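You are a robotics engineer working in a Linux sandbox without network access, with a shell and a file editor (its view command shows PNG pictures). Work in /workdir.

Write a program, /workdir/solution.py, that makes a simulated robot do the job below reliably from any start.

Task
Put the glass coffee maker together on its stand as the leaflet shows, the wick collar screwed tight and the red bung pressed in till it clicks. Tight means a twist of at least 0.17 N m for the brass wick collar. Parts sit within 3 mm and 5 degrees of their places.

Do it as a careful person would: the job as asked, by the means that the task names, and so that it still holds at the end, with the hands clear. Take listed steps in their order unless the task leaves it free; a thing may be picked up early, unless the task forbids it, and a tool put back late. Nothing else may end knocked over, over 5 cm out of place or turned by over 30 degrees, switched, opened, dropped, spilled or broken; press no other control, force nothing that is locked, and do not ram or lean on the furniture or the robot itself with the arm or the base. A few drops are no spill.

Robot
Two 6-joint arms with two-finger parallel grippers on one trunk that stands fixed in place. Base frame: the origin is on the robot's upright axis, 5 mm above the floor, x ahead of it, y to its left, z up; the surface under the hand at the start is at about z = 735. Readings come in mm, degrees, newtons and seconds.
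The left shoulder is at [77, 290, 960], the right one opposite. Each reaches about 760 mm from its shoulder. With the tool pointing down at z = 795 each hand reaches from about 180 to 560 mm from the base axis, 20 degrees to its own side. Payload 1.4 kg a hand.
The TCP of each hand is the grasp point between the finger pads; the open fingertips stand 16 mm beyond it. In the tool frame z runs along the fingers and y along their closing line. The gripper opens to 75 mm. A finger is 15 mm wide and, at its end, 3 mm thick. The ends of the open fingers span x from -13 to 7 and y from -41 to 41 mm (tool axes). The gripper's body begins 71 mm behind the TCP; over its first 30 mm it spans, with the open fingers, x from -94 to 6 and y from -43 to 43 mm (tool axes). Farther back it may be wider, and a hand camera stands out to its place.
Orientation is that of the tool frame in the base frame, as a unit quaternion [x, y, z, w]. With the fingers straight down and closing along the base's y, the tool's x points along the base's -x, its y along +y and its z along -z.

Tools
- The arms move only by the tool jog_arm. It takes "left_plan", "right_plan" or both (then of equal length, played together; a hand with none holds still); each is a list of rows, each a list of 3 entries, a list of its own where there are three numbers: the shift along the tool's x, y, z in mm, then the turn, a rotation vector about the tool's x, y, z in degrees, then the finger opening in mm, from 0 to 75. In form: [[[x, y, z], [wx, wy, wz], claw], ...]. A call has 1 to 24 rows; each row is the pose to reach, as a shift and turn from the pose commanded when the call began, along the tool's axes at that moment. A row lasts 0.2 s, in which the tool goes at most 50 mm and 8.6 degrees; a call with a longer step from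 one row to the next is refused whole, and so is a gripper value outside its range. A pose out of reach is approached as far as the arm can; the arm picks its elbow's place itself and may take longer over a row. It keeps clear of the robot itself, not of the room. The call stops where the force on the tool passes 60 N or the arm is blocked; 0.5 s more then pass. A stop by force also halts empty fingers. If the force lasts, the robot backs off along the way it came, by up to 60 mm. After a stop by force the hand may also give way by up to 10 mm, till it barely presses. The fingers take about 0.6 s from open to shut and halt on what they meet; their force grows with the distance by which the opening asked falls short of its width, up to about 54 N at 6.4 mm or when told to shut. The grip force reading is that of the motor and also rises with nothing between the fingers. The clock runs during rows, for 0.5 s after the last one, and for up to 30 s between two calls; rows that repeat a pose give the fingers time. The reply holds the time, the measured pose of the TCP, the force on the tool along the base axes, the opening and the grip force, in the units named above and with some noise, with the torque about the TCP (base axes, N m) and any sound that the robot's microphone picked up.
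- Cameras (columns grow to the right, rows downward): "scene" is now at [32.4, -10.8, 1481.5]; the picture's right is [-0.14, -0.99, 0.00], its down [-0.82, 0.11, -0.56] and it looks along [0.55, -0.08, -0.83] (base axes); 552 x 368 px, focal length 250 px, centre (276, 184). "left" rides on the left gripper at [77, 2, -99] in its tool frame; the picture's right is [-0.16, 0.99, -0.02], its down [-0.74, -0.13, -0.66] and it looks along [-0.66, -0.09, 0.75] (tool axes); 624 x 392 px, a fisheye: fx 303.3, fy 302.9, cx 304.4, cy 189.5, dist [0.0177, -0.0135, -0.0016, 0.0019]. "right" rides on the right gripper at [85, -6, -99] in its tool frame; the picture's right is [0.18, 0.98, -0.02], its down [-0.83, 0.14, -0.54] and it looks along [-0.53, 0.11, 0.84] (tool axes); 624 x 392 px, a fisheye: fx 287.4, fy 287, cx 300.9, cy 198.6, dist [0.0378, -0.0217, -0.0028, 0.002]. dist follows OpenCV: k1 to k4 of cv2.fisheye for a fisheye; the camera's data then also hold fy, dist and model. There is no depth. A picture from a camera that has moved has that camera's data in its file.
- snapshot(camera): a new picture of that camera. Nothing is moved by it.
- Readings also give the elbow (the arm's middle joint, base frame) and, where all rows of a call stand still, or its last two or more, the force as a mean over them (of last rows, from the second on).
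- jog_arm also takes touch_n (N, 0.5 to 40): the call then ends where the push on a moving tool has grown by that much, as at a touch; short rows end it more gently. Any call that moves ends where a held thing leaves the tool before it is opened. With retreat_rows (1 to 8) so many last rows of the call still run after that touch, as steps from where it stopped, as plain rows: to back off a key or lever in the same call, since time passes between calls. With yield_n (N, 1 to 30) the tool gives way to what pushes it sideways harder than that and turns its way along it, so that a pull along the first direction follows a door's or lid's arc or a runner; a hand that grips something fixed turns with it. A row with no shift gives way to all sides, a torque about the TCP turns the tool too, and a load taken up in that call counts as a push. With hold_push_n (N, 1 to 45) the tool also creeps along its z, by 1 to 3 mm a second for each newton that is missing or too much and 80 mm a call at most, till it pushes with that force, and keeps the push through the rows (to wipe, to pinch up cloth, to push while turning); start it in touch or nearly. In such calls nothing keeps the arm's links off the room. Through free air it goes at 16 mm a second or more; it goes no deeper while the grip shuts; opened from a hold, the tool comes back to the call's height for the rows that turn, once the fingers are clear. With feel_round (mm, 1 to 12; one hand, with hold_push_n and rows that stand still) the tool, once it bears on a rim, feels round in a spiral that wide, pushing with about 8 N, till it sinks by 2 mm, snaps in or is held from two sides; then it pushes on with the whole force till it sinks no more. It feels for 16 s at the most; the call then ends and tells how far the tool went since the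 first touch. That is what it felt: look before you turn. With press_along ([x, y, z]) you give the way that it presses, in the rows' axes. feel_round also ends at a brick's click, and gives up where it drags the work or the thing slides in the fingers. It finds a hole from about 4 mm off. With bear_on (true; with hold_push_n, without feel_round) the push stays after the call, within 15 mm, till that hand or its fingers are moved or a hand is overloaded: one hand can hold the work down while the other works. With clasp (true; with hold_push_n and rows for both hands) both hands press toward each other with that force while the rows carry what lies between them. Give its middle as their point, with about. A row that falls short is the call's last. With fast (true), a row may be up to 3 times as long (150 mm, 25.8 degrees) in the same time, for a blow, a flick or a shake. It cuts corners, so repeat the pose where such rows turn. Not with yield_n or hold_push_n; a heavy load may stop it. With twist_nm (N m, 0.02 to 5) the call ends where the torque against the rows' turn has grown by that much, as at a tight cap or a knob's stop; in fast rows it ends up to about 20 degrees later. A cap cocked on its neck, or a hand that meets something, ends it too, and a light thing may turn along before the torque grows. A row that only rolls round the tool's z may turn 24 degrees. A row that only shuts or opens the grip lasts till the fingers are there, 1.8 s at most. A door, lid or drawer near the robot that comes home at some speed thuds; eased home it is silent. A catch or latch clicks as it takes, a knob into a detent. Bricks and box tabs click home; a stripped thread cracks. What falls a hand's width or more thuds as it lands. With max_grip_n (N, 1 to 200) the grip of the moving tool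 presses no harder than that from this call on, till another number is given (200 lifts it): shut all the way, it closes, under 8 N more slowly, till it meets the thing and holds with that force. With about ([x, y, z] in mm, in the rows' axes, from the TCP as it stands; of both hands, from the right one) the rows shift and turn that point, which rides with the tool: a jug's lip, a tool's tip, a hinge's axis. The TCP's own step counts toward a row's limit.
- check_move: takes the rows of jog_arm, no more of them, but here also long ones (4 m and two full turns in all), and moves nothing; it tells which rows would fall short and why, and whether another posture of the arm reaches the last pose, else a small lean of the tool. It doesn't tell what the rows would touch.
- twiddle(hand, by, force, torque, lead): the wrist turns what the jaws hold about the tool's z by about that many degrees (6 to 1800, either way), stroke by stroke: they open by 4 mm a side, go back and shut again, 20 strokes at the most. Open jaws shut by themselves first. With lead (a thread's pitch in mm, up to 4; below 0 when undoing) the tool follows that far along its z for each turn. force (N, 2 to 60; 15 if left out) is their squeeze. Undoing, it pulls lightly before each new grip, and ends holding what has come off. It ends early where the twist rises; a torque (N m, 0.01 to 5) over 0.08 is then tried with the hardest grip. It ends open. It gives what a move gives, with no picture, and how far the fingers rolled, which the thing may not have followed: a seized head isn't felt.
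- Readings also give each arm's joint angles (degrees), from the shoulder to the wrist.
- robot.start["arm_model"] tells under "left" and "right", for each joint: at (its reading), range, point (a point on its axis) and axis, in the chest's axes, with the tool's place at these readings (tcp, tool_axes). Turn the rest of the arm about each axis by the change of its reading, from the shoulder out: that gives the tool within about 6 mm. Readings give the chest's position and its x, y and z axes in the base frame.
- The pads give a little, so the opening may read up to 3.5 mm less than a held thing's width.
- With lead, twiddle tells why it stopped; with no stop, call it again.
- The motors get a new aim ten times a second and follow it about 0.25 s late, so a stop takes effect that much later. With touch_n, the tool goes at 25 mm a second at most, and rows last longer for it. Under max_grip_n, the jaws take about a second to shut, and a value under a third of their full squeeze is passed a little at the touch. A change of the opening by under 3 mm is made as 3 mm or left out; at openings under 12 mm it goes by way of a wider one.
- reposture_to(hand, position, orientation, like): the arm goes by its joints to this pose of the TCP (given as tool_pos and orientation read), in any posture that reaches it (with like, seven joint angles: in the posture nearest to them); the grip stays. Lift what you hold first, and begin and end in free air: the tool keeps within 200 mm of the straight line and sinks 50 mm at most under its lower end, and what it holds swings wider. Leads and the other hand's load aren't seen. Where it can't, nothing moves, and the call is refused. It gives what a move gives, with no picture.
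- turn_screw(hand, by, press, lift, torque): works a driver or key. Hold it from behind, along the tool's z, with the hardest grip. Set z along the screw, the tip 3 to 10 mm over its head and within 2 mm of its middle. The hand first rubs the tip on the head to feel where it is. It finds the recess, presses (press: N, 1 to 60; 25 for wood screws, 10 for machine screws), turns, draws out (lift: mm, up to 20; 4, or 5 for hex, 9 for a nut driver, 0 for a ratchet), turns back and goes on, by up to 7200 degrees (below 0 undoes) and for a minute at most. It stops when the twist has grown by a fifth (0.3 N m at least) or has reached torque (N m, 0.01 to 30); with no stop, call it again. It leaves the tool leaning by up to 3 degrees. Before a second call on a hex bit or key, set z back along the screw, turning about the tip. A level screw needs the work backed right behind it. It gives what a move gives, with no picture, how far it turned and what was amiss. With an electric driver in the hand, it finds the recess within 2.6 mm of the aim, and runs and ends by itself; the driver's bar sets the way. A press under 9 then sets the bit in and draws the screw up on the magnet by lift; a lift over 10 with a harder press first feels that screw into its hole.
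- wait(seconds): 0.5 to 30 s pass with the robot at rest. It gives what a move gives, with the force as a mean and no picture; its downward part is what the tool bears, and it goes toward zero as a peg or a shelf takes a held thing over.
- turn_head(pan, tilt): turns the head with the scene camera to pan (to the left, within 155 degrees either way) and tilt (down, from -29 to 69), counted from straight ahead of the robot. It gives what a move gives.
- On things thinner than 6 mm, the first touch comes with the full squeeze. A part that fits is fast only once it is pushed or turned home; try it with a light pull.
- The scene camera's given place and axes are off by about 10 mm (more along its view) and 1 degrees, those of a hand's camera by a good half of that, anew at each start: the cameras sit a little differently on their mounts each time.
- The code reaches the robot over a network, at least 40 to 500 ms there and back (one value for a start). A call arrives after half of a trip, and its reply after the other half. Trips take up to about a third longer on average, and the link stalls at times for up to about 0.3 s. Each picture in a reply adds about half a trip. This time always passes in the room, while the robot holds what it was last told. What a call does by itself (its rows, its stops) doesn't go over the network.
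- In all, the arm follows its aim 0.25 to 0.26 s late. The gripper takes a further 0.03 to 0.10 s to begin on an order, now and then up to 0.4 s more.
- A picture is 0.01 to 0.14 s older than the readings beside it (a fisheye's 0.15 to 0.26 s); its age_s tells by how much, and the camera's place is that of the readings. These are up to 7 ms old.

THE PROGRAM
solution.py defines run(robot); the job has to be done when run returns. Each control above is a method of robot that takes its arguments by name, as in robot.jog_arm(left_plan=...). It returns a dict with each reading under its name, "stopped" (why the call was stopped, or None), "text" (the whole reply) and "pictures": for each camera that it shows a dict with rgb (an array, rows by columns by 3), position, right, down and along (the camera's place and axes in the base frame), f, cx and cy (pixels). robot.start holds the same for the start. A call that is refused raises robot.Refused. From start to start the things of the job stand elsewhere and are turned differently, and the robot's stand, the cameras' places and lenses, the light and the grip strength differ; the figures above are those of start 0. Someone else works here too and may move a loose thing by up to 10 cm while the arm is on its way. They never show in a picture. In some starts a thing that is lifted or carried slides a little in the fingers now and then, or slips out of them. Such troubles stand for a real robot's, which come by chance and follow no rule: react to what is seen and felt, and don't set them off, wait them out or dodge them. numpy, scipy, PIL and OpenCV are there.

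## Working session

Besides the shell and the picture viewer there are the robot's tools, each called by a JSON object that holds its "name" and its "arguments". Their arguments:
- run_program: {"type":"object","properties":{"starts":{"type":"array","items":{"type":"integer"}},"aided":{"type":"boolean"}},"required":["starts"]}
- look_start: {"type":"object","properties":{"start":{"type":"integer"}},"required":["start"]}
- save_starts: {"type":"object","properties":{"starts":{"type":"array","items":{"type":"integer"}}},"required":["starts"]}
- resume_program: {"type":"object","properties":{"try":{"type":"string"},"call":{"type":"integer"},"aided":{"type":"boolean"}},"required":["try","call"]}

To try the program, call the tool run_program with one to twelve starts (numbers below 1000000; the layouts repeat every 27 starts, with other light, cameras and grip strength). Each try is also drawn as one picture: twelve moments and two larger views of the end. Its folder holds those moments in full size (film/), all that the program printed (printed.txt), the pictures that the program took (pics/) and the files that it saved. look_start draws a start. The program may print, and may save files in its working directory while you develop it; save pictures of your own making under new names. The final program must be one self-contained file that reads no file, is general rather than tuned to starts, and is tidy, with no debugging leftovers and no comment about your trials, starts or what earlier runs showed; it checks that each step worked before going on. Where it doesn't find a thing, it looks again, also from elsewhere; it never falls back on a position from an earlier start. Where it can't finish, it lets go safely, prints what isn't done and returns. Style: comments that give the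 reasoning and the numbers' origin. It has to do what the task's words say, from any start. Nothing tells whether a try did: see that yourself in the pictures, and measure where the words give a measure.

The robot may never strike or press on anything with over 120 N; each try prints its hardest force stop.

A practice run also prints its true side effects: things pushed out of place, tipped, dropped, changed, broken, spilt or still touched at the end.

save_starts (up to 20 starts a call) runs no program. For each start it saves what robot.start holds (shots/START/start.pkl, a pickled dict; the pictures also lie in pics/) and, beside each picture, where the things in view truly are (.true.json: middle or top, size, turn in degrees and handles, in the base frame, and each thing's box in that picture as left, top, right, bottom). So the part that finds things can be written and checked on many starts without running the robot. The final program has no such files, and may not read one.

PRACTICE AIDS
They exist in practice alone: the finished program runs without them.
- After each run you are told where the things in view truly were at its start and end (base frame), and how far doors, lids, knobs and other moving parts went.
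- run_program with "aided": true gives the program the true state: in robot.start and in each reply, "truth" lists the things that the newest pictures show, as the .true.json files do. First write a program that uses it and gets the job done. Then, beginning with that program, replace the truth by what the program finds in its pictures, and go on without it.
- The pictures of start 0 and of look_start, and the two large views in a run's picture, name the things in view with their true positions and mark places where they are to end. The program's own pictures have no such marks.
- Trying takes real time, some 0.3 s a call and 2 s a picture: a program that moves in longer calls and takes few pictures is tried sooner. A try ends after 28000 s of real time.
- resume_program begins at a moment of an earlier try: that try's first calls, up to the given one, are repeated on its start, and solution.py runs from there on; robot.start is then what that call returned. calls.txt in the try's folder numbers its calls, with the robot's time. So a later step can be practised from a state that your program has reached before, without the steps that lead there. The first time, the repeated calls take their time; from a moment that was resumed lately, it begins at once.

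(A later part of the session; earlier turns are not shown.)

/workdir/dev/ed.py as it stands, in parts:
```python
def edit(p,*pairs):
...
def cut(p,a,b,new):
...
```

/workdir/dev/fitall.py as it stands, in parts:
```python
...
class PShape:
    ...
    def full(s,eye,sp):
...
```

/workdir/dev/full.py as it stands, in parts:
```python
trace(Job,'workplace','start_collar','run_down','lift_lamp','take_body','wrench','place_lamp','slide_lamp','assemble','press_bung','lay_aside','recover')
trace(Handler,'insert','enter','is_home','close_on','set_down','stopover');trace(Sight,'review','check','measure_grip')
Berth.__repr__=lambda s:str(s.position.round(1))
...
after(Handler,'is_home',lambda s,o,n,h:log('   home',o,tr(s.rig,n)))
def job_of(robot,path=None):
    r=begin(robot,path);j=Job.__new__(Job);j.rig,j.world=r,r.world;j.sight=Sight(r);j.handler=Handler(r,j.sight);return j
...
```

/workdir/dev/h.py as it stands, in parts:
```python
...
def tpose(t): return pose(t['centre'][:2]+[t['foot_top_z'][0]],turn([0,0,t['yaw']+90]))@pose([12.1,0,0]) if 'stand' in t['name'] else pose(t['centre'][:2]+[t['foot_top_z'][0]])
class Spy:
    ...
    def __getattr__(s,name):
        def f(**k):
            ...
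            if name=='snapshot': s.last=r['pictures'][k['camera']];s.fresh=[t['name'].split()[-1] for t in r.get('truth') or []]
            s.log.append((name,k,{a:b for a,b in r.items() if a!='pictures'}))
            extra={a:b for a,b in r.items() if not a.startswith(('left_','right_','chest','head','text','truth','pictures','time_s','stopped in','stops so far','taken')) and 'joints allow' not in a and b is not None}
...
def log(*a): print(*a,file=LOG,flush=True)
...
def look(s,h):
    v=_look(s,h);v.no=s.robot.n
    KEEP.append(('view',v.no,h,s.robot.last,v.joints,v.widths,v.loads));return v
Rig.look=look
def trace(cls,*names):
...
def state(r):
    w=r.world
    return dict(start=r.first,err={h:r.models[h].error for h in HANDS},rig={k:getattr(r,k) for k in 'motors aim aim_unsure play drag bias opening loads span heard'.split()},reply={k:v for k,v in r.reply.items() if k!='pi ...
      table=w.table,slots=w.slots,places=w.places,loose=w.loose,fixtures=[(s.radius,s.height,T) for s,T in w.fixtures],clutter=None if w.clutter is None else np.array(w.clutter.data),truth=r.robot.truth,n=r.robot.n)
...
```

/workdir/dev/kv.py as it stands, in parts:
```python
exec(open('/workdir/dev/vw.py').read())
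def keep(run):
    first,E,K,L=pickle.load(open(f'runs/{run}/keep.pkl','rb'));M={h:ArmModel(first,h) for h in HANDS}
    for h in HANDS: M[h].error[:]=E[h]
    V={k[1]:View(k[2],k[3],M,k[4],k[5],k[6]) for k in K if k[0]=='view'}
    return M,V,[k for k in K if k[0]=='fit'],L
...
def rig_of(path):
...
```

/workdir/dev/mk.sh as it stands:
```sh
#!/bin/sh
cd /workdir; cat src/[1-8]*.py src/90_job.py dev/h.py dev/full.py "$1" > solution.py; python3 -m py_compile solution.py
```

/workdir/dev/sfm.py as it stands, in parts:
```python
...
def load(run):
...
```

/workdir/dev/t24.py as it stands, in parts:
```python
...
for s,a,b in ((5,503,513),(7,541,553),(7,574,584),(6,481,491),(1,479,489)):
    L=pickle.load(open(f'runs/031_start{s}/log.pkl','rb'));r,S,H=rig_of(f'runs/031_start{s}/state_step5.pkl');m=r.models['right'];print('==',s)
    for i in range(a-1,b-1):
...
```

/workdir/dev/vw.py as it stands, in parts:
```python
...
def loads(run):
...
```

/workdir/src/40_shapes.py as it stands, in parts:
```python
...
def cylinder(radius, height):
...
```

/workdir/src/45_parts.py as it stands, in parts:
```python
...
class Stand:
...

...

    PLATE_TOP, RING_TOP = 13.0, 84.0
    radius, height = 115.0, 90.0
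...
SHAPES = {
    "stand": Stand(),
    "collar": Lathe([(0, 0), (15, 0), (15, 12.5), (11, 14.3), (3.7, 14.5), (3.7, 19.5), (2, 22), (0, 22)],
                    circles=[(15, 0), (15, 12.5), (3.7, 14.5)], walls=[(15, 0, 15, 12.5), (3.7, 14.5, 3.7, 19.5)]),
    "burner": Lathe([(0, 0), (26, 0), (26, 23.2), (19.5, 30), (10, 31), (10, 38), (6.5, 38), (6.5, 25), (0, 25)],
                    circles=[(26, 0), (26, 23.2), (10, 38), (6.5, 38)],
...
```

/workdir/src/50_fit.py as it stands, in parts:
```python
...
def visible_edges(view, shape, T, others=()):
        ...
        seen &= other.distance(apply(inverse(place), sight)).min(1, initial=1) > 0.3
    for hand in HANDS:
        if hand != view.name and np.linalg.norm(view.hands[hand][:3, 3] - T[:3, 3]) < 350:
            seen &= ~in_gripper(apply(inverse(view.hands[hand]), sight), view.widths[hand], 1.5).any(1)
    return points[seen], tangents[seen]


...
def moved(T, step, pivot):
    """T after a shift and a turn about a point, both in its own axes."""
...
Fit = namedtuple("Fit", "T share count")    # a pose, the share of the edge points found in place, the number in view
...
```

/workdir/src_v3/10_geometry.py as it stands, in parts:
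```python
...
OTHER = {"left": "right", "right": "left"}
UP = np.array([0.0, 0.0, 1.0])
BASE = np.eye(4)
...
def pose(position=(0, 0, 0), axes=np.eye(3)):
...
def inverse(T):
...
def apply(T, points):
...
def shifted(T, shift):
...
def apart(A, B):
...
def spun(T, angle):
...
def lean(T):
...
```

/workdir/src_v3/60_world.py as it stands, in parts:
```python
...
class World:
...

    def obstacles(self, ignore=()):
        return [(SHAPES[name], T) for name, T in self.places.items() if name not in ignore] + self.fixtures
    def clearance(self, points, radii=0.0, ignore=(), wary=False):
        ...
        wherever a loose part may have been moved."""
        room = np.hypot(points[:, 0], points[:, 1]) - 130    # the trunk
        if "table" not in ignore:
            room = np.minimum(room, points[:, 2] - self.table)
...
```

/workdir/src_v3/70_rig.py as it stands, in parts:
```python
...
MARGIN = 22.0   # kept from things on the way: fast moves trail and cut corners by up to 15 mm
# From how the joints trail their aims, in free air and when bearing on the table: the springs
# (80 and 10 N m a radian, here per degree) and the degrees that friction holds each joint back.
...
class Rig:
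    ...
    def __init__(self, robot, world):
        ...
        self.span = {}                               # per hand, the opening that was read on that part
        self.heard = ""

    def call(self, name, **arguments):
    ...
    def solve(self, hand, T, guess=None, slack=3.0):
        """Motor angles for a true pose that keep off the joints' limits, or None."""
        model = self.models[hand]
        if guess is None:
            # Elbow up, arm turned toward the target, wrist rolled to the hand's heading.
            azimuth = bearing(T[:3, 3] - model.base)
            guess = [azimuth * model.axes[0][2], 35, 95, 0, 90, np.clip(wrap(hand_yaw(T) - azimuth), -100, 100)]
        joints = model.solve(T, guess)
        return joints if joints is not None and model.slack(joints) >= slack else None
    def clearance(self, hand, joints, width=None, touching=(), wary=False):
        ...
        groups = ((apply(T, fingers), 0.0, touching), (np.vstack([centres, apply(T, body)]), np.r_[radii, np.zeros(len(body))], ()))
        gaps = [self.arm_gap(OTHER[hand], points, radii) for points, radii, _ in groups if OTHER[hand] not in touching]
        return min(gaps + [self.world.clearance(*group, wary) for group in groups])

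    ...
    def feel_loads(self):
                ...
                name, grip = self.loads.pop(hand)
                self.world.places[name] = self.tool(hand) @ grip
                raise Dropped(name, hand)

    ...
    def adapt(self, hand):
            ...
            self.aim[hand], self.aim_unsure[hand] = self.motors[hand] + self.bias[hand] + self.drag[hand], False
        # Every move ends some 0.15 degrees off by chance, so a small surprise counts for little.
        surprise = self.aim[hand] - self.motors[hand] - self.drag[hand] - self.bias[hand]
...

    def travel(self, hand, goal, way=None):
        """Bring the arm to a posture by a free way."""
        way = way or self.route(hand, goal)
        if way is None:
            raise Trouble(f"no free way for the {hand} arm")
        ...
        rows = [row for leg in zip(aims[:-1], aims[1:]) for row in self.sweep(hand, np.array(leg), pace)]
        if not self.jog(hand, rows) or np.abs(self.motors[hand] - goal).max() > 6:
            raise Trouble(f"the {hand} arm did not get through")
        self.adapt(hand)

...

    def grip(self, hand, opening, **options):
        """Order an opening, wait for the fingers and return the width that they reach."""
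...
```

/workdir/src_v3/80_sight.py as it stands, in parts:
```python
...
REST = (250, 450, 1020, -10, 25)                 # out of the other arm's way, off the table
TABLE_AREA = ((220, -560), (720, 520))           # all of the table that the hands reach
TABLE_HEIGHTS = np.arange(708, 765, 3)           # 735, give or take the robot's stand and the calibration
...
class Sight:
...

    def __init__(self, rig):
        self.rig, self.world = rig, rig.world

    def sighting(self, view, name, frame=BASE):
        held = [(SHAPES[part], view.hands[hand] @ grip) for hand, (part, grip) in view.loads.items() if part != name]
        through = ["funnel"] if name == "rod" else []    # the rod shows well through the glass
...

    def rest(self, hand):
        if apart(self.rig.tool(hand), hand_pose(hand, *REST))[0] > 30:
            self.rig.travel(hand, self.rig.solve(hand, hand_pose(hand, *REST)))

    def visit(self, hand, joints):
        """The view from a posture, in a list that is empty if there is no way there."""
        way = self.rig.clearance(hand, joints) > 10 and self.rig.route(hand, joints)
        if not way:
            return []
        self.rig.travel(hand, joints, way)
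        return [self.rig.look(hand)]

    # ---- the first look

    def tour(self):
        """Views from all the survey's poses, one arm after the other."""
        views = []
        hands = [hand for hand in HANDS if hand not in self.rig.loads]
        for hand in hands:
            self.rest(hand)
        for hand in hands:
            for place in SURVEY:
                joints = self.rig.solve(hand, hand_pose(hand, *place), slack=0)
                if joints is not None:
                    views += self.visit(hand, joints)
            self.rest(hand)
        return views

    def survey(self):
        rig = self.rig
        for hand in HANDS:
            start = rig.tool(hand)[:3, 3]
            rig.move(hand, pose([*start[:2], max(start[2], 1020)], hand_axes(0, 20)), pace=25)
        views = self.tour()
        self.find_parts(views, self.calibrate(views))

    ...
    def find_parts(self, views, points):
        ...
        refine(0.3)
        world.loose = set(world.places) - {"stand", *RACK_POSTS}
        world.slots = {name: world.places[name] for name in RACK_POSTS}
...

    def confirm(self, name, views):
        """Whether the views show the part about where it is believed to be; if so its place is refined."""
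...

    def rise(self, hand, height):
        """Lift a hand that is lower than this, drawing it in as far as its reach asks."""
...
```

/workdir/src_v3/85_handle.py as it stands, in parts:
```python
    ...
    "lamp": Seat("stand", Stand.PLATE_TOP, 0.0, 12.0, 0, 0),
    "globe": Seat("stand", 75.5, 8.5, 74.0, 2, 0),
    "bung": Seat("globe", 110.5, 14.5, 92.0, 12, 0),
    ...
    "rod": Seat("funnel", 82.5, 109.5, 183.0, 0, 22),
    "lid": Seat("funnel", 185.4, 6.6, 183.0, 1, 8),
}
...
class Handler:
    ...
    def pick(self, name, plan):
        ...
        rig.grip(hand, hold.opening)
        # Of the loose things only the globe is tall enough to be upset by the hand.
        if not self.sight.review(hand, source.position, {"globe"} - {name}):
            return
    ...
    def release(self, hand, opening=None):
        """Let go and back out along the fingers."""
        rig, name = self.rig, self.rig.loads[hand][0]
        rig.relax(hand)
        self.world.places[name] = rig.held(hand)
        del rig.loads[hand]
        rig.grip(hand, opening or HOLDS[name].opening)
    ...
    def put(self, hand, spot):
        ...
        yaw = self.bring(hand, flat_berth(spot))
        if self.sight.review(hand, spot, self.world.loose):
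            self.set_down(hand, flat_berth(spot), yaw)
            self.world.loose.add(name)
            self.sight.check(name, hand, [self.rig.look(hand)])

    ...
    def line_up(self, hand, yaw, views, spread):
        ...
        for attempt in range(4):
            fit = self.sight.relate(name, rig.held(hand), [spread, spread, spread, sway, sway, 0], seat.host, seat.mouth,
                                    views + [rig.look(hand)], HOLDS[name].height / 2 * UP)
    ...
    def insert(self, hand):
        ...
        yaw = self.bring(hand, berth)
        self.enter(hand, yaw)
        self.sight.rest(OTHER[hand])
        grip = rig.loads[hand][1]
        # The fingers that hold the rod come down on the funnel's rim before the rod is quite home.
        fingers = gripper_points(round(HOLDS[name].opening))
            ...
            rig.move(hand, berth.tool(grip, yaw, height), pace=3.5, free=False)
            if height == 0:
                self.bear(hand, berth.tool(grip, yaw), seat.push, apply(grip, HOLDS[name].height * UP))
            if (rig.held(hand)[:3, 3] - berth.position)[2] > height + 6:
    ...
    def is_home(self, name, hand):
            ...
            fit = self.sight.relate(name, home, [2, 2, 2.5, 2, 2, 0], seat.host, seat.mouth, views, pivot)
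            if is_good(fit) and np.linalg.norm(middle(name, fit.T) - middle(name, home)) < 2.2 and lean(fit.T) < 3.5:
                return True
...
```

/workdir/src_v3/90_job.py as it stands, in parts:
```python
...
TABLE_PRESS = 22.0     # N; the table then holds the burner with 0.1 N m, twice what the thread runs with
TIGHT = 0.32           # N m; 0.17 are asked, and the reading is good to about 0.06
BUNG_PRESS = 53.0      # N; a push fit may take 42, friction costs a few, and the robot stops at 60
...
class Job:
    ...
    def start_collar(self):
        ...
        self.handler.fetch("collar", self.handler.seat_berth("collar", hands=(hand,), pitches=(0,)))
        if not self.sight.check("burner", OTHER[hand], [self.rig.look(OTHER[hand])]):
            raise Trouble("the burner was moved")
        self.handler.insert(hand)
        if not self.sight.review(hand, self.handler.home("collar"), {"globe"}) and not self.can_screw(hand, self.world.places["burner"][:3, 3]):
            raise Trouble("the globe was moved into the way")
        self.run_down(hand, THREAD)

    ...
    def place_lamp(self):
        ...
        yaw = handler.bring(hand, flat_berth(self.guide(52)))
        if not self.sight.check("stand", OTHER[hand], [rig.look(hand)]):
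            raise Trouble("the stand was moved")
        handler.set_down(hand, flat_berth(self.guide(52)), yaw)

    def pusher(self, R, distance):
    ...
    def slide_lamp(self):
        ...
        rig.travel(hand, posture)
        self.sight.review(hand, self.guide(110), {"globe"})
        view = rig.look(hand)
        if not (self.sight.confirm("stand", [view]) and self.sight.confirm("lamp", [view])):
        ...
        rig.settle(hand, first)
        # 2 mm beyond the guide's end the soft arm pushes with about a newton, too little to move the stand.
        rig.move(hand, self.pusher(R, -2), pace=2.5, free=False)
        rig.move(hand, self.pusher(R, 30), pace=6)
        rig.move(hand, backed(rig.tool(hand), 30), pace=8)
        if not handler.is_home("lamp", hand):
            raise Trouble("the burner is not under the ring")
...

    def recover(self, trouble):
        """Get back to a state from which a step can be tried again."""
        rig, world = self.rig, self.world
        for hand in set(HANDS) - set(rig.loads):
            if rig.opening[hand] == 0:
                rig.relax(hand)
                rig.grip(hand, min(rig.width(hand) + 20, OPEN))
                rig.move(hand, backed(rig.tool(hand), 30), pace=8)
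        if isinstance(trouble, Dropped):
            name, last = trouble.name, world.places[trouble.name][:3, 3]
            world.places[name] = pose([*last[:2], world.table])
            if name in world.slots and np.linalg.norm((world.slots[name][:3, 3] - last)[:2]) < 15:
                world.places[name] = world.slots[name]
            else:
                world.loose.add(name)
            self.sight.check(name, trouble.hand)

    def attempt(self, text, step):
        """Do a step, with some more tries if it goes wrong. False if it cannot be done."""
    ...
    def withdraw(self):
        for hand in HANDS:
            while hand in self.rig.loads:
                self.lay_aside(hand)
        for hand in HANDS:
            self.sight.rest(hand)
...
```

```bash
cd /workdir && python3 - <<'E'
exec(open('/workdir/dev/kv.py').read().split("if __name")[0])
first,E,K,L=pickle.load(open('runs/031_start3/keep.pkl','rb'))
for i in range(157,175):
    n,k,p=L[i];t={t['name'].split()[-1]:t for t in p.get('truth') or []}
    if 'left_plan' in k: print(i+1,len(k['left_plan']),np.round(k['left_plan'][-1][0],1),np.round(k['left_plan'][-1][1],1),p.get('left_tool_pos'),p.get('stopped'),p.get('left_force'),[(t[x]['centre'],t[x]['tilt']) for x in ('stand','collar') if x in t])
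E
grep -n "truth stand" runs/031_start3/dbg.txt | head -4
```

```text
159 15 [  29.9  201.5 -244.4] [ -1.4  -0.  -10.6] [242.5, 441.1, 1023.6] None [-0.4, -1.0, -0.9] [([421.0, -28.0, 785.0], 0), ([326.0, 3.0, 757.0], 33)]
160 21 [ -42.4 -416.4  256.6] [ 2.8 24.3 38.9] [328.2, 3.2, 822.9] None [-2.7, 3.2, 0.1] [([421.0, -28.0, 785.0], 0), ([326.0, 3.0, 757.0], 33)]
161 4 [0. 0. 0.] [0. 0. 0.] [329.2, 3.3, 823.3] None [0.8, -0.8, 0.4] [([421.0, -28.0, 785.0], 0), ([326.0, 3.0, 757.0], 33)]
164 7 [ 0.8  4.4 35.9] [-0.1  0.3  0.1] [330.7, 8.2, 789.5] None [4.4, -5.0, -0.2] [([421.0, -28.0, 785.0], 0), ([326.0, 3.0, 757.0], 33)]
167 5 [-5.3 -0.8 25.1] [ 0.1  0.  -0.1] [331.5, 7.8, 785.5] None [-1.7, -1.7, 7.9] [([421.0, -28.0, 785.0], 0), ([326.0, 3.0, 757.0], 33)]
168 4 [ 0.  -2.7 20.6] [0.8 0.1 0.6] [330.9, 7.3, 784.1] None [-6.6, 4.0, 17.5] [([422.0, -28.0, 785.0], 0), ([326.0, 3.0, 757.0], 33)]
169 4 [-0.9 -0.9 18.4] [ 1.1 -0.3  0.9] [331.1, 7.3, 783.3] None [-9.6, 5.0, 24.0] [([422.0, -28.0, 785.0], 0), ([326.0, 3.0, 757.0], 33)]
170 3 [-0.1 -0.7 17.5] [ 1.2 -0.4  0.9] [330.9, 7.8, 781.0] None [-9.9, 5.1, 30.2] [([422.0, -28.0, 785.0], 0), ([326.0, 3.0, 757.0], 33)]
171 3 [-0.1 -0.5 15.4] [ 1.2 -0.3  0.8] [330.2, 8.9, 778.4] None [-13.8, 9.0, 36.3] [([422.0, -28.0, 785.0], 0), ([326.0, 3.0, 757.0], 33)]
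172 3 [-1.2 -0.6 12.9] [ 1.2 -0.7  0.6] [330.1, 9.1, 778.3] None [-17.1, 12.0, 41.9] [([422.0, -28.0, 785.0], 0), ([326.0, 3.0, 757.0], 33)]
173 4 [0. 0. 0.] [0. 0. 0.] [346.1, 23.8, 778.9] None [-10.4, 15.3, 41.1] [([422.0, -28.0, 785.0], 0), ([327.0, 9.0, 757.0], 31)]
174 4 [0. 0. 0.] [0. 0. 0.] [329.3, 9.3, 778.4] None [-16.1, 10.3, 41.6] [([422.0, -28.0, 785.0], 0), ([327.0, 9.0, 757.0], 31)]
175 7 [-14.6  -8.  -49.8] [ 1.1 -1.3  0.1] [328.8, 8.4, 787.0] None [-11.3, 8.5, 22.6] [([422.0, -28.0, 785.0], 0), ([327.0, 9.0, 757.0], 30)]
4:      truth stand  [489.0, 18.0, 785.0] yaw -107.0 tilt 0 [740.0, 830.0]
40:      truth stand  [421.0, -28.0, 785.0] yaw -108.0 tilt 0 [740.0, 830.0]
66:      truth stand  [421.0, -28.0, 785.0] yaw -108.0 tilt 0 [740.0, 830.0]
133:      truth stand  [422.0, -28.0, 785.0] yaw -108.0 tilt 0 [740.0, 830.0]
```

View /workdir/runs/031_start3/film.png

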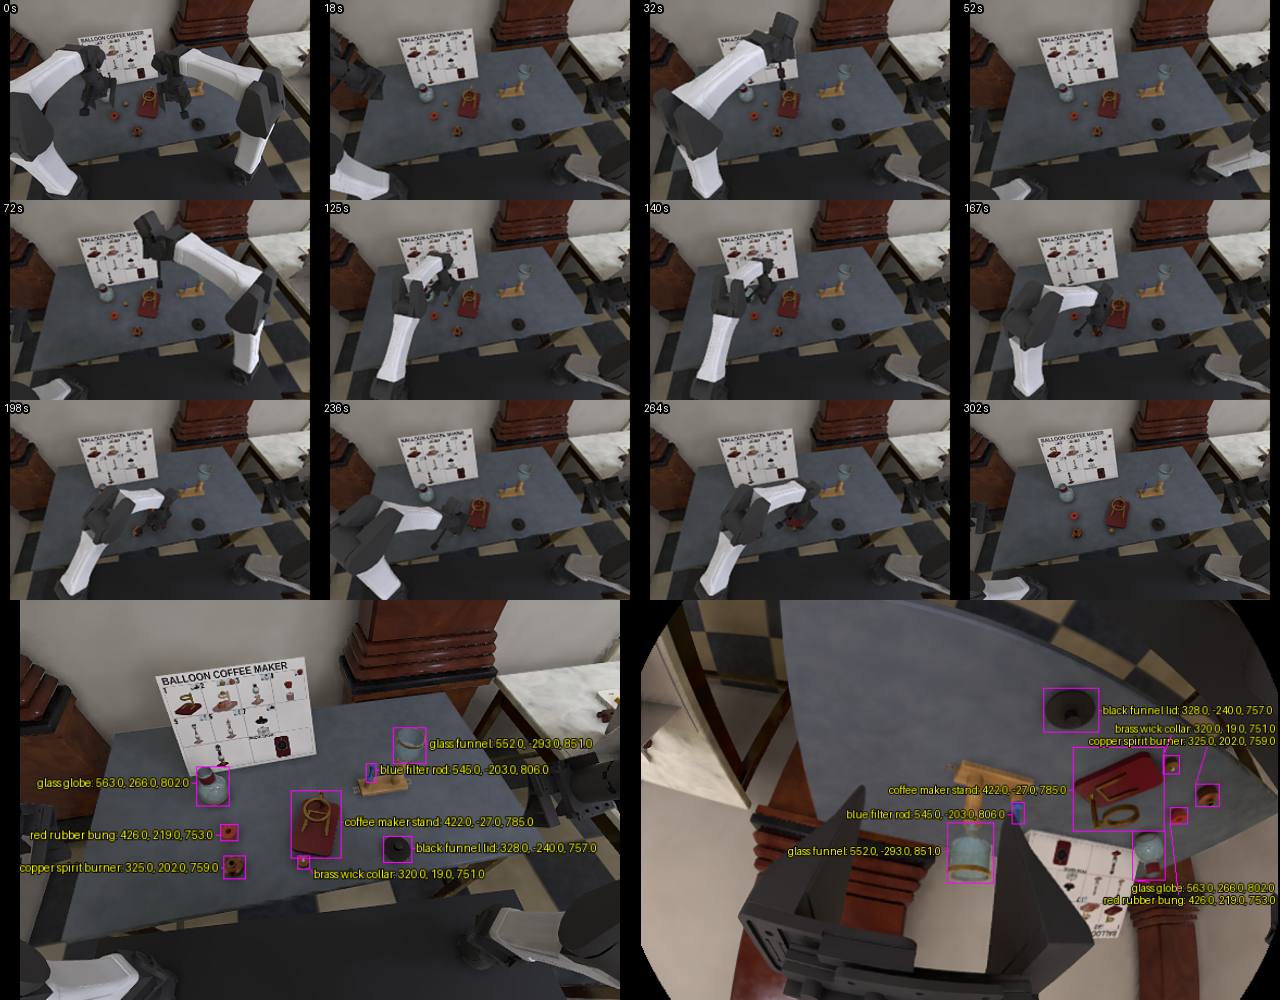

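```bash
cd /workdir && cat > dev/t26.py <<'E'
exec(open('/workdir/dev/kv.py').read().split("if __name")[0])
import re
for s in (1,4,5,6,7):
    txt=open(f'runs/031_start{s}/dbg.txt').read();b=int(re.search(r'(\d+) \d+s >is_home lamp',txt)[1])
    L=pickle.load(open(f'runs/031_start{s}/log.pkl','rb'));r,S,H=rig_of(f'runs/031_start{s}/state_step2.pkl');print('==',s)
    for i in range(b-4,b-1):
        n,k,p=L[i]
        if n!='jog_arm': continue
        h=list(k)[0].split('_')[0];m=r.models[h];q=m.read_joints(p);T=m.true_chain(q)[0];t={t['name'].split()[-1]:t for t in p.get('truth') or []}
        J=m.jacobian(q)[1][:3];C=J@np.diag(1/np.array([80,80,80,10,10,10]))@J.T/1000;a=r.world.places['stand'][:3,0]
        print(i+1,h,'tip',apply(inverse(r.world.places['stand'])@T,FINGERTIP).round(1),'lamp',apply(inverse(tpose(t['stand'])),t['burner']['centre']).round(1) if 'burner' in t and 'stand' in t else '',t.get('stand',{}).get('centre'),'mm/N %.1f'%(a@C@a),(C@a).round(1))
    print(*txt[txt.index('>is_home lamp'):].split('home True')[0].split('\n')[1:8],sep='\n')
E
python3 dev/t26.py
```

```text
== 1
308 left tip [-85.7  -0.3  25.4] lamp [-52.3   1.1  33. ] [501.0, -148.0, 783.0] mm/N 5.3 [ 5.  -1.7  5.4]
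309 left tip [-27.9  -0.2  24.3] lamp [-0.9 -0.3 33. ] [501.0, -148.0, 783.0] mm/N 5.2 [ 5.1 -1.3  5.6]
310 left tip [-58.5   0.8  22.8] lamp [-0.9 -0.3 33. ] [501.0, -148.0, 783.0] mm/N 5.3 [ 5.1 -1.5  5.5]
     fit ^stand   [313] d [-0.2 -0.6  0. ] rot [-0.  0.  0.] share 0.77 n 716
     fit lamp     [313] d [ 1.1  0.5 -0.3] rot [-0.1 -0.8  0. ] share 0.75 n 244
   
== 4
341 right tip [-85.6   0.4  25.1] lamp [-51.7  -1.2  33. ] [480.0, -8.0, 780.0] mm/N 5.0 [3.6 3.6 4.8]
342 right tip [-28.6  -0.8  21.7] lamp [-2.3 -1.4 33. ] [480.0, -8.0, 780.0] mm/N 5.0 [3.7 3.5 5.2]
343 right tip [-56.5   0.3  25.5] lamp [-2.3 -1.4 33. ] [480.0, -8.0, 780.0] mm/N 5.0 [3.6 3.6 5. ]
     fit ^stand   [346] d [-0.5  1.2  0.2] rot [-0. -0. -0.] share 0.80 n 750
     fit lamp     [346] d [ 0.1 -0.3 -0.3] rot [ 0.7 -1.1  0. ] share 0.70 n 268
   
== 5
327 left tip [-84.    0.1  26.2] lamp [-51.7   0.1  33. ] [481.0, -97.0, 777.0] mm/N 4.5 [ 4.4 -0.6  4.3]
328 left tip [-26.    1.7  24.5] lamp [ 0.1  0.1 33. ] [481.0, -97.0, 777.0] mm/N 4.7 [ 4.8 -0.3  4.7]
329 left tip [-57.2   1.3  24.1] lamp [ 0.1  0.1 33. ] [481.0, -97.0, 777.0] mm/N 4.6 [ 4.6 -0.5  4.5]
     fit ^stand   [332] d [ 0.3  0.2 -0.1] rot [-0.  0. -0.] share 0.69 n 657
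     fit lamp     [332] d [ 2.4 -0.  -0.1] rot [-0.2  1.2  0. ] share 0.74 n 212
332 556s >watch right
     fit ^stand   [332] d [ 0.3  0.2 -0.1] rot [-0.  0. -0.] share 0.69 n 657
     fit ^stand   [335] d [ 0.7  1.1 -0.3] rot [ 0.  0. -0.] share 0.80 n 642
     fit ^stand   [338] d [ 1.8  0.7 -0.5] rot [0. 0. 0.] share 0.80 n 570
     fit lamp     [332, 335, 338] d [ 0.5 -0.9  0.5] rot [-0.6  0.6  0. ] share 0.67 n 562
== 6
317 left tip [-85.3   0.5  25.8] lamp [-50.2   0.   33. ] [513.0, 1.0, 782.0] mm/N 3.6 [ 3.5 -0.8  3. ]
318 left tip [-29.8  -0.1  24.5] lamp [-2.1  0.5 33. ] [513.0, 2.0, 782.0] mm/N 3.9 [ 3.9 -0.7  3.4]
319 left tip [-59.2   0.7  23.8] lamp [-2.1  0.5 33. ] [513.0, 2.0, 782.0] mm/N 3.7 [ 3.7 -0.8  3.2]
     fit ^stand   [322] d [-0.8 -1.3  0.2] rot [-0.  0. -0.] share 0.82 n 637
     fit lamp     [322] d [-0.6  0.5 -0.1] rot [ 0.9 -0.7 -0. ] share 0.72 n 229
   
== 7
320 right tip [-86.2  -1.3  25. ] lamp [-52.9   0.   33. ] [498.0, -82.0, 792.0] mm/N 6.1 [4.8 3.8 5. ]
321 right tip [-29.8  -1.   22. ] lamp [-2.3 -1.2 33. ] [498.0, -82.0, 792.0] mm/N 6.0 [4.7 3.7 5.2]
322 right tip [-56.6  -2.2  26. ] lamp [-2.3 -1.2 33. ] [498.0, -82.0, 792.0] mm/N 5.9 [4.7 3.7 5.1]
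     fit ^stand   [325] d [ 0.7  0.2 -0.6] rot [ 0. -0.  0.] share 0.75 n 656
     fit lamp     [325] d [-0.2 -0.2 -0.1] rot [-0.1 -0.5  0. ] share 0.74 n 198
   
```

```bash
cd /workdir && python3 - <<'E'
exec(open('dev/ed.py').read())
edit('src/60_world.py','''        room = np.hypot(points[:, 0], points[:, 1]) - 130    # the trunk
''','''        room = np.maximum(points[:, 0] - 165, points[:, 2] - 1000)    # the robot keeps its arms off its trunk and shoulders
''')
edit('src/70_rig.py','''# From how the joints trail''','''GUARD = 35.0    # the robot stops an arm this far short of the other
# From how the joints trail''',
'''        self.heard = ""
''','''        self.barred = {hand: [] for hand in HANDS}   # postures in which the robot would not go on
        self.heard = ""
''',
'''        gaps = [self.arm_gap(OTHER[hand], points, radii) for points, radii, _ in groups if OTHER[hand] not in touching]
''','''        gaps = [self.arm_gap(OTHER[hand], points, radii) - GUARD for points, radii, _ in groups if OTHER[hand] not in touching]
        gaps += [4 * np.abs(joints - barred).max() - 10 for barred in self.barred[hand]]    # free again from 8 degrees off
''',
'''                self.world.places[name] = self.tool(hand) @ grip
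''','''                self.world.places[name], self.bias[hand] = self.tool(hand) @ grip, np.zeros(6)
''',
'''        # Every move ends some 0.15''','''        model = self.models[hand]
        lag = model.chain(self.motors[hand])[0][:3, 3] - model.chain(self.aim[hand] - self.drag[hand])[0][:3, 3]
        if lag[2] > 9 or np.hypot(*lag[:2]) > 14:    # no part's weight does that
            self.relax(hand)
            raise Trouble(f"the {hand} hand has met something")
        # Every move ends some 0.15''',
'''        if not self.jog(hand, rows) or np.abs(self.motors[hand] - goal).max() > 6:
''','''        if not self.jog(hand, rows) or np.abs(self.motors[hand] - goal).max() > 6:
            self.barred[hand].append(self.motors[hand])
''')
cut('src/70_rig.py','    def travel(','        if way is None','''    def travel(self, hand, goal):
        """Bring the arm to a posture by a free way."""
        way = None if goal is None else self.route(hand, goal)
''')
edit('src/70_rig.py','''    def grip(self''','''    def back_off(self, hand):
        """Get clear of things: a load straight up, an empty hand back along its fingers."""
        for _ in range(7 if hand in self.loads else 3):
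            T = self.tool(hand)
            T = shifted(T, 20 * (UP if hand in self.loads else -T[:3, 2]))
            if self.clearance(hand, self.motors[hand], touching=HANDS) > 15 or self.solve(hand, T, self.motors[hand]) is None:
                return
            self.move(hand, T, pace=5, free=False)

    def grip(self''')
edit('src/50_fit.py','''    for hand in HANDS:
        if hand != view.name and np.linalg.norm(view.hands[hand][:3, 3] - T[:3, 3]) < 350:
            seen &= ~in_gripper(apply(inverse(view.hands[hand]), sight), view.widths[hand], 1.5).any(1)
''','''    hand = OTHER[view.name]
    seen &= ~in_gripper(apply(inverse(view.hands[hand]), sight), view.widths[hand], 1.5).any(1)
    centres, radii = arm_balls(view.models[hand], *view.arms[hand][:2])
    centres, rays = apply(inverse(T), centres) - eye, points - eye
    share = np.clip(rays @ centres.T / (rays ** 2).sum(1, keepdims=True), 0, 1)
    seen &= (np.linalg.norm(share[..., None] * rays[:, None] - centres, axis=-1) > radii).all(1)
''')
edit('src/45_parts.py','PLATE_TOP, RING_TOP = 13.0, 84.0','PLATE_TOP = 14.0')
cut('src/80_sight.py','    def __init__(self, rig):','    def sighting','''    def __init__(self, rig):
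        self.rig, self.world = rig, rig.world
        self.tours = 0

''')
cut('src/80_sight.py','    def rest(self','    def survey','''    def rest(self, hand):
        """Bring a hand out of the way; what it holds stays upright."""
        rig = self.rig
        target = hand_pose(hand, *REST) if hand not in rig.loads else hand_pose(hand, *LOADED_REST, 180 - lean(rig.loads[hand][1]))
        if apart(rig.tool(hand), target)[0] > 30:
            rig.travel(hand, rig.solve(hand, target))

    def visit(self, hand, joints):
        """The view from a posture, in a list that is empty if the arm cannot get there."""
        if joints is None or self.rig.clearance(hand, joints) < 10:
            return []
        try:
            self.rig.travel(hand, joints)
        except Dropped:
            raise
        except Trouble:
            return []
        return [self.rig.look(hand)]

    # ---- the first look

    def tour(self):
        """Views from all the survey's poses, one arm after the other; each new tour varies them a little."""
        views = []
        places = SURVEY + min(self.tours, 1) * np.random.default_rng(self.tours).normal(size=np.shape(SURVEY)) * [15, 15, 4, 6, 5]
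        self.tours += 1
        for hand in HANDS:
            self.rest(hand)
        for hand in (hand for hand in HANDS if hand not in self.rig.loads):
            for place in places:
                views += self.visit(hand, self.rig.solve(hand, hand_pose(hand, *place), slack=0))
            self.rest(hand)
        return views

''')
edit('src/80_sight.py','''TABLE_AREA =''','''LOADED_REST = (400, 400, 1040, 0)                # the same for a hand whose pitch is set by its load
TABLE_AREA =''','''set(world.places) - {"stand", *RACK_POSTS}''','''set(world.places) - set(RACK_POSTS)''')
cut('src/80_sight.py','    def confirm(','    def rise(','''    def refit(self, name, views):
        """Fit a part near where it is believed to be."""
        tilt = 0 if name in self.world.loose or name == "stand" else 1.0
        return self.fit(name, self.world.places[name], [2.5, 2.5, 1.5, tilt, tilt, 1.0 * (name == "stand")], views)

    def confirm(self, name, views):
        """Whether the views show the part about where it is believed to be; if so its place is refined."""
        fit = self.refit(name, views)
        if is_good(fit):
            self.world.places[name] = fit.T
        return is_good(fit)

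    def watcher(self, point):
        """The empty hand that is nearest to a point."""
        return min(HANDS, key=lambda hand: (hand in self.rig.loads, np.linalg.norm(point - self.rig.models[hand].base)))

    def check(self, name, hand=None):
        """Make sure of a part's place in new views. False if it had moved."""
        was = self.world.places[name]
        if not self.confirm(name, self.watch(hand or self.watcher(was[:3, 3]), [middle(name, was)], through=(name,))):
            self.search(name)
        return apart(was, self.world.places[name])[0] < 10

    def review(self, hand, point, but=None):
        """Before a hand goes down to a point: check the things that may have been moved into its way. False if one had."""
        rig, world, posture = self.rig, self.world, self.rig.motors[hand]
        near = [name for name in sorted(world.loose - {but}) if point[2] - 60 < world.table + SHAPES[name].height
                and np.linalg.norm((world.places[name][:3, 3] - point)[:2]) < STRAY + SHAPES[name].radius + HAND_ROOM]
        views = [rig.look(hand), rig.look(OTHER[hand])] if near else []
        for name in near:
            # What is out of both cameras' sight is worth a look of its own only if it is tall enough to be upset.
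            fit = self.refit(name, views)
            if not is_good(fit) and (fit.count >= ENOUGH_EDGES or SHAPES[name].height > 60) and not self.check(name, OTHER[hand]):
                return False
        self.rest(OTHER[hand])
        if np.abs(rig.motors[hand] - posture).max() > 2:
            rig.travel(hand, posture)
        return True

    def refresh(self):
        """Step back and check everything that someone may have moved."""
        for hand in HANDS:
            self.rest(hand)
        views = [self.rig.look(hand) for hand in HANDS]
        for name in sorted(self.world.loose | {"stand"} & set(self.world.places)):
            if not is_good(self.refit(name, views)):
                self.check(name)
                for hand in HANDS:
                    self.rest(hand)

    def search(self, name):
        """Look for a part that is no longer where it was: round that place first, then everywhere."""
        world, shape, was = self.world, SHAPES[name], self.world.places[name]
        last = np.r_[was[:2, 3], world.table]
        # Until it is found, all the room where it may be is kept clear of.
        world.fixtures.append((cylinder(STRAY + shape.radius, shape.height), pose(last)))
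        try:
            for hand in HANDS:
                self.rise(hand, world.table + shape.height + 60)
            self.rest(OTHER[self.watcher(last)])
            views = self.watch(self.watcher(last), [last + 140 * UP], 4, (5, 15, 25), (200, 260), tuple(world.places))
        finally:
            world.fixtures.pop()
        fit = self.pick_out(name, views, (last[:2] - 170, last[:2] + 170))
        if not is_good(fit):
            fit = self.pick_out(name, views + self.tour(), TABLE_AREA)
        if not is_good(fit):
            raise Trouble(f"cannot find the {name} again")
        carried = set(world.places) - world.loose - {part for part in world.slots if world.in_rack(part)} if name == "stand" else set()
        for part in carried | {name}:
            world.places[part] = fit.T @ inverse(was) @ world.places[part]
        if name != "stand":
            world.loose.add(name)

    def pick_out(self, name, views, area):
        """The best fit of a part that stands somewhere in an area of the table."""
        world, fits = self.world, [Fit(BASE, 0.0, 0)]
        yaws = bearing(world.places[name][:3, 0]) + (np.arange(-45, 46, 15) if name == "stand" else np.zeros(1))
        for score, place in EdgeMaps(views, *area).peaks(name, [world.table], 5) if views and name in MARKS else ():
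            others = [other for other in world.loose - {name} if apart(world.places[other], pose(place))[0] < 25]
            if score > 0.2 and not others:
                near = nearest_views(views, middle(name, pose(place)), 6)
                fits += [self.fit(name, spun(pose(place), yaw), [2, 2, 1.5, 0, 0, 6 * (name == "stand")], near) for yaw in yaws]
        return max(fits, key=lambda fit: fit.share * min(fit.count, 100))

''')
edit('src/60_world.py','''    def obstacles(''','''    def in_rack(self, name):
        return name in self.slots and name in self.places and np.linalg.norm((self.places[name] - self.slots[name])[:2, 3]) < 15

    def obstacles(''')
edit('src/85_handle.py','''Seat("stand", 75.5, 8.5, 74.0, 2, 0)''','''Seat("stand", 75.5, 8.5, 12.0, 2, 0)''','''Seat("funnel", 185.4, 6.6, 183.0, 1, 8)''','''Seat("funnel", 185.4, 6.6, 183.0, 0, 8)''',
'''        # Of the loose things only the globe is tall enough to be upset by the hand.
        if not self.sight.review(hand, source.position, {"globe"} - {name}):''','''        if not self.sight.review(hand, source.position + hold.height * UP, but=name):''',
'''self.sight.review(hand, spot, self.world.loose):''','''self.sight.review(hand, spot):''',
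'''            self.sight.check(name, hand, [self.rig.look(hand)])''','''            if not self.sight.confirm(name, [self.rig.look(hand)]):
                self.sight.check(name, hand)''',
'''[spread, spread, spread, sway, sway, 0]''','''[spread, spread, spread / 2, sway, sway, 0]''',
'''        self.enter(hand, yaw)
        self.sight.rest(OTHER[hand])
        grip = rig.loads[hand][1]
''','''        if not self.sight.review(hand, berth.position):
            raise Trouble("something was moved")
        load = rig.loads[hand]
        try:
            self.enter(hand, yaw)
            self.sight.rest(OTHER[hand])
            self.lower(hand, yaw)
        except Trouble:
            # Lining up books the arm's own error at this posture to the grip, where it must not stay.
            if hand in rig.loads:
                rig.loads[hand] = load
            raise

    def lower(self, hand, yaw):
        """Let the part that has entered its seat down all the way."""
        rig, (name, grip) = self.rig, self.rig.loads[hand]
        seat, berth = SEATS[name], self.seat_berth(name)
''','''        rig, name = self.rig, self.rig.loads[hand][0]
        seat, berth = SEATS[name], self.seat_berth(name)
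        yaw = self.bring(hand, berth)
''','''        rig, berth = self.rig, self.seat_berth(self.rig.loads[hand][0])
        yaw = self.bring(hand, berth)
''','''            if height == 0:
''','''            if height == 0 and seat.push:
''','''< 2.2 and lean(fit.T) < 3.5''','''< 2.6 and lean(fit.T) < 4''')
edit('src/90_job.py','''        if not self.sight.check("burner", OTHER[hand], [self.rig.look(OTHER[hand])]):
            raise Trouble("the burner was moved")
        self.handler.insert(hand)
        if not self.sight.review(hand, self.handler.home("collar"), {"globe"}) and not self.can_screw(hand, self.world.places["burner"][:3, 3]):
            raise Trouble("the globe was moved into the way")
''','''        if not self.can_screw(hand, self.world.places["burner"][:3, 3]):
            raise Trouble("something was moved into the way")
        self.handler.insert(hand)
''','''        if not self.sight.check("stand", OTHER[hand], [rig.look(hand)]):
            raise Trouble("the stand was moved")
        handler.set_down(hand, flat_berth(self.guide(52)), yaw)
''','''        if not (self.sight.review(hand, self.guide(52), but="stand") and self.sight.confirm("stand", [rig.look(hand)])):
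            raise Trouble("something was moved")
        handler.set_down(hand, flat_berth(self.guide(52)), yaw)
        self.world.loose.discard("stand")
''','''        self.sight.review(hand, self.guide(110), {"globe"})
''','''        if not self.sight.review(hand, self.guide(110)):
            raise Trouble("something was moved")
''','''        # 2 mm beyond the guide's end the soft arm pushes with about a newton, too little to move the stand.
        rig.move(hand, self.pusher(R, -2), pace=2.5, free=False)
''','''        rig.move(hand, self.pusher(R, -2), pace=2.5, free=False)
        # The burner slides with about half a newton; three times that is still too little to move the stand.
        rig.follow(hand, [self.pusher(R, 0)], 2.5, 1.5 * world.places["stand"][:3, 0], FINGERTIP)
''','TIGHT = 0.32 ','TIGHT = 0.35 ')
cut('src/90_job.py','    def recover(','    def attempt(','''    def recover(self, trouble):
        """Get back to a state from which a step can be tried again."""
        rig, world = self.rig, self.world
        for hand in HANDS:
            if hand not in rig.loads and rig.opening[hand] == 0 and rig.width(hand) > 3:
                rig.relax(hand)
                rig.grip(hand, min(rig.width(hand) + 20, OPEN))
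            rig.back_off(hand)
        if isinstance(trouble, Dropped):
            name = trouble.name
            if world.in_rack(name):
                world.places[name] = world.slots[name]
            else:
                world.places[name] = pose([*world.places[name][:2, 3], world.table])
                world.loose.add(name)
        self.sight.refresh()

''')
edit('src/90_job.py','''            while hand in self.rig.loads:
                self.lay_aside(hand)
''','''            if hand in self.rig.loads:
                self.lay_aside(hand)
            if hand in self.rig.loads:
                raise Trouble("something was moved")
''')
edit('dev/h.py',"'motors aim aim_unsure play drag bias opening loads span heard'","'motors aim aim_unsure play drag bias opening loads span heard barred'")
edit('dev/full.py',"trace(Sight,'review','check','measure_grip')","trace(Sight,'review','check','measure_grip','refresh','tour')",
"def job_of(","""_ad=Rig.adapt
def _adapt(s,h):
    m=s.models[h];lag=m.chain(s.motors[h])[0][:3,3]-m.chain(s.aim[h]-s.drag[h])[0][:3,3]
    if lag[2]>5 or np.hypot(*lag[:2])>7: log('   LAG',h,lag.round(1),s.aim_unsure[h],list(s.loads))
    return _ad(s,h)
Rig.adapt=_adapt
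def job_of(""")
edit('dev/h.py',"KEEP.append(('view',v.no,h,s.robot.last,","KEEP.append(('view',v.no,h,dict(s.robot.last,rgb=cv2.imencode('.jpg',s.robot.last['rgb'][...,::-1],[cv2.IMWRITE_JPEG_QUALITY,98,cv2.IMWRITE_JPEG_SAMPLING_FACTOR,cv2.IMWRITE_JPEG_SAMPLING_FACTOR_444])[1]),","s.log.append((name,k,{a:b for a,b in r.items() if a!='pictures'}))","s.log.append((name,k,{a:b for a,b in r.items() if a not in('pictures','text')}))")
s=open('dev/kv.py').read().replace("View(k[2],k[3],","View(k[2],pic(k[3]),").replace("def keep(run)","def pic(p): return p if p['rgb'].ndim==3 else dict(p,rgb=cv2.imdecode(p['rgb'],1)[...,::-1])\ndef keep(run)");open('dev/kv.py','w').write(s)
E
cat dev/dry.py
```

```text
exec(open('/workdir/dev/vw.py').read())
import traceback
STIFFNESS=STIFFNESS*1e9;FRICTION=FRICTION*0;TREMOR=TREMOR*0;BACKLASH=BACKLASH*0
class Stub:
    def __init__(s,r,h): s.hands={h:r.tool(h) for h in HANDS};s.loads={};s.name=h
def fit_shape(shape,start,*a,**k): return Fit(start,0.8,100)
Sight.sighting=lambda s,v,n,f=BASE:(v,f,[])
VERB=os.environ.get('V')
def job_for(s,edit=None):
    st=pickle.load(open(glob.glob(f'runs/01[45]_start{s}')[0]+'/survey.pkl','rb'))[0];E,places,table,clutter=pickle.load(open(f'dev/w{s}.pkl','rb'))
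    j=Job(type('R0',(),dict(start=st)));r=j.rig;w=j.world;r.reply=dict(r.reply);r.n=0;r.looks=0;r.rows=0
    for h in HANDS: r.models[h].error[:]=E[h];r.motors[h]=r.aim[h]=r.solve(h,hand_pose(h,*REST))
    w.table=table;w.places={k:v.copy() for k,v in places.items()};w.loose=set(places)-{'stand','funnel','rod'};w.clutter=None if clutter is None else cKDTree(getattr(clutter,'data',clutter))
    if edit: edit(w)
    w.slots={n:w.places[n] for n in RACK_POSTS}
    feet={name:np.r_[w.places[name][:2,3],w.table] for name in RACK_POSTS}
    w.fixtures=[(RACK_POSTS[name],pose(foot)) for name,foot in feet.items()]+[(RACK_BOARD,pose(foot)) for foot in np.linspace(*feet.values(),3)]
    def jog(h,aims,**o):
        r.n+=1;r.rows+=len(aims);r.motors[h]=r.aim[h]=aims[-1];r.reply[h+'_wrist_torque']=[0,0,1];return True
    def grip(h,o,**k):
        r.opening[h]=float(o);wd=o
        if o==0:
            tip=apply(r.tool(h),[0,0,6]);near=[n for n,T in w.places.items() if n in HOLDS and np.linalg.norm(apply(T,HOLDS[n].height*UP)-tip)<8]
            wd=HOLDS[near[0]].width if near else 52 if OTHER[h] in r.loads else 0
        r.reply[h+'_width']=wd;r.n+=1;return wd
    def look(h): r.looks+=1;return Stub(r,h)
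    r.jog,r.grip,r.look,r.call=jog,grip,look,lambda *a,**k:r.reply;r.heard='snap'
    return j
NOTES=[]
def note(cls,n,f):
    g=getattr(cls,n)
    def k(s,*a,**kw):
        out=g(s,*a,**kw);t=f(s,out,*a,**kw)
        if t: NOTES.append(t)
        return out
    setattr(cls,n,k)
note(Handler,'pick',lambda s,o,n,p:f'{n}:{p.hand[0]}{p.pitch}({p.score:.0f})')
note(Handler,'put',lambda s,o,h,p:f'put{p[0]:.0f},{p[1]:.0f}')
note(Job,'push_stance',lambda s,o,d:f'push:{o[0][0]}')
note(Sight,'watch',lambda s,o,h,p,count=2,*a,**k:f'w{len(o)}' if len(o)<count else '')
note(Handler,'release',lambda s,o,h:(f'drop{(s.world.places["rod"][2,3]-s.home("rod")[2]):.0f}' if 'rod' in s.world.places and s.world.places['rod'][2,3]>s.world.table+100 and 'lid' in s.world.loose else ''))
_route=Rig.route
def route(s,h,goal):
    w=_route(s,h,goal)
    if w is None and VERB:
        M=s.models[h]
        for q in (s.motors[h],goal): T=M.true_chain(q)[0];print('  noway',h,q.round(),T[:3,3].round(),'room %.1f'%s.clearance(h,q),s.width(h),list(s.loads.values())[0][0] if s.loads else '')
        print('  ',{k:v[:2,3].round().tolist() for k,v in s.world.places.items()},s.tool(OTHER[h])[:3,3].round())
    return w
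Rig.route=route
def dry(s,edit=None):
    j=job_for(s,edit);NOTES.clear();t=time.time();w=j.world;P=w.places['stand']
    try:
        for text,step in j.steps()[1:]: step()
    except Exception as e:
        NOTES.append('FAIL '+text+': '+repr(e))
        if not isinstance(e,Trouble) or VERB: print(' < '.join(f'{f.name}:{f.lineno}' for f in traceback.extract_tb(e.__traceback__)[::-1]))
    print(s,P[:2,3].round(),round(bearing(P[:3,0])),f'{time.time()-t:.0f}s calls {j.rig.n} rows {j.rig.rows} looks {j.rig.looks}',*NOTES,flush=True)
if __name__=='__main__':
    for s in sys.argv[1:]: dry(int(s))
```

```bash
cd /workdir && sed -i "s/set(places)-{'stand','funnel','rod'}/set(places)-{'funnel','rod'}/" dev/dry.py && (V=1 OMP_NUM_THREADS=1 python3 dev/dry.py 0 1 2 3 4 5 6 > v/d1.txt & V=1 OMP_NUM_THREADS=1 python3 dev/dry.py 7 8 9 10 11 12 13 > v/d2.txt; wait; cat v/d1.txt v/d2.txt)
```

```text
workplace:52 < start_collar:55 < screw_collar:181 < dry:54
0 [ 537. -137.] 22 5s calls 13 rows 95 looks 9 burner:r38(20) put330,220 FAIL Screwing the wick collar tight: Trouble('no room to screw the collar on')
meeting:113 < screw_collar:183 < dry:54
1 [ 509. -149.] -25 3s calls 58 rows 516 looks 19 collar:l0(33) w0 FAIL Screwing the wick collar tight: Trouble('no room for both hands at the burner')
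meeting:113 < screw_collar:183 < dry:54
2 [533. -97.] 33 4s calls 60 rows 561 looks 20 collar:l0(14) w1 FAIL Screwing the wick collar tight: Trouble('no room for both hands at the burner')
meeting:113 < screw_collar:183 < dry:54
3 [507.  11.] -18 3s calls 58 rows 518 looks 19 collar:l0(24) w0 FAIL Screwing the wick collar tight: Trouble('no room for both hands at the burner')
meeting:113 < screw_collar:183 < dry:54
4 [492.  -1.] 33 5s calls 75 rows 663 looks 30 burner:l25(33) put390,220 collar:l0(34) FAIL Screwing the wick collar tight: Trouble('no room for both hands at the burner')
  noway left [ 12.   5. 146.   7.  90.   1.] [322. 246. 797.] room 21.9 75 
  noway left [-42. -13. 106.  75.  72. -48.] [ 250.  450. 1020.] room 54.2 75 
   {'stand': [497.0, -99.0], 'bung': [469.0, 165.0], 'lid': [356.0, -207.0], 'collar': [401.0, 153.0], 'funnel': [543.0, -349.0], 'globe': [570.0, 192.0], 'rod': [545.0, -260.0], 'burner': [350.0, 240.0]} [ 250. -450. 1020.]
travel:211 < rest:61 < fetch:224 < start_collar:56 < screw_collar:181 < dry:54
5 [497. -99.] -10 3s calls 13 rows 83 looks 9 burner:l25(34) put350,240 FAIL Screwing the wick collar tight: Trouble('no free way for the left arm')
meeting:113 < screw_collar:183 < dry:54
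6 [517.   2.] -4 3s calls 61 rows 554 looks 21 collar:l0(34) FAIL Screwing the wick collar tight: Trouble('no room for both hands at the burner')
meeting:113 < screw_collar:183 < dry:54
7 [513. -68.] 32 5s calls 75 rows 662 looks 30 collar:l15(32) put330,80 collar:l0(34) FAIL Screwing the wick collar tight: Trouble('no room for both hands at the burner')
meeting:113 < screw_collar:183 < dry:54
8 [ 498. -109.] 37 6s calls 74 rows 668 looks 29 burner:l25(34) put450,260 collar:l0(24) w1 FAIL Screwing the wick collar tight: Trouble('no room for both hands at the burner')
meeting:113 < screw_collar:183 < dry:54
9 [491.  14.] -15 4s calls 60 rows 565 looks 20 collar:l0(31) w1 FAIL Screwing the wick collar tight: Trouble('no room for both hands at the burner')
meeting:113 < screw_collar:183 < dry:54
10 [485. -18.] -19 8s calls 88 rows 779 looks 38 burner:l12(32) put350,300 collar:l42(10) put330,80 collar:l0(34) w1 FAIL Screwing the wick collar tight: Trouble('no room for both hands at the burner')
meeting:113 < screw_collar:183 < dry:54
11 [490.  59.] 10 10s calls 88 rows 780 looks 38 burner:l25(32) put410,180 collar:l42(26) put330,100 collar:l0(34) w1 FAIL Screwing the wick collar tight: Trouble('no room for both hands at the burner')
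meeting:113 < screw_collar:183 < dry:54
12 [518. -33.] -16 5s calls 72 rows 633 looks 28 burner:l25(33) put410,180 collar:l0(28) w0 FAIL Screwing the wick collar tight: Trouble('no room for both hands at the burner')
meeting:113 < screw_collar:183 < dry:54
13 [479.  95.] -7 3s calls 58 rows 512 looks 19 collar:l0(32) w0 FAIL Screwing the wick collar tight: Trouble('no room for both hands at the burner')
```

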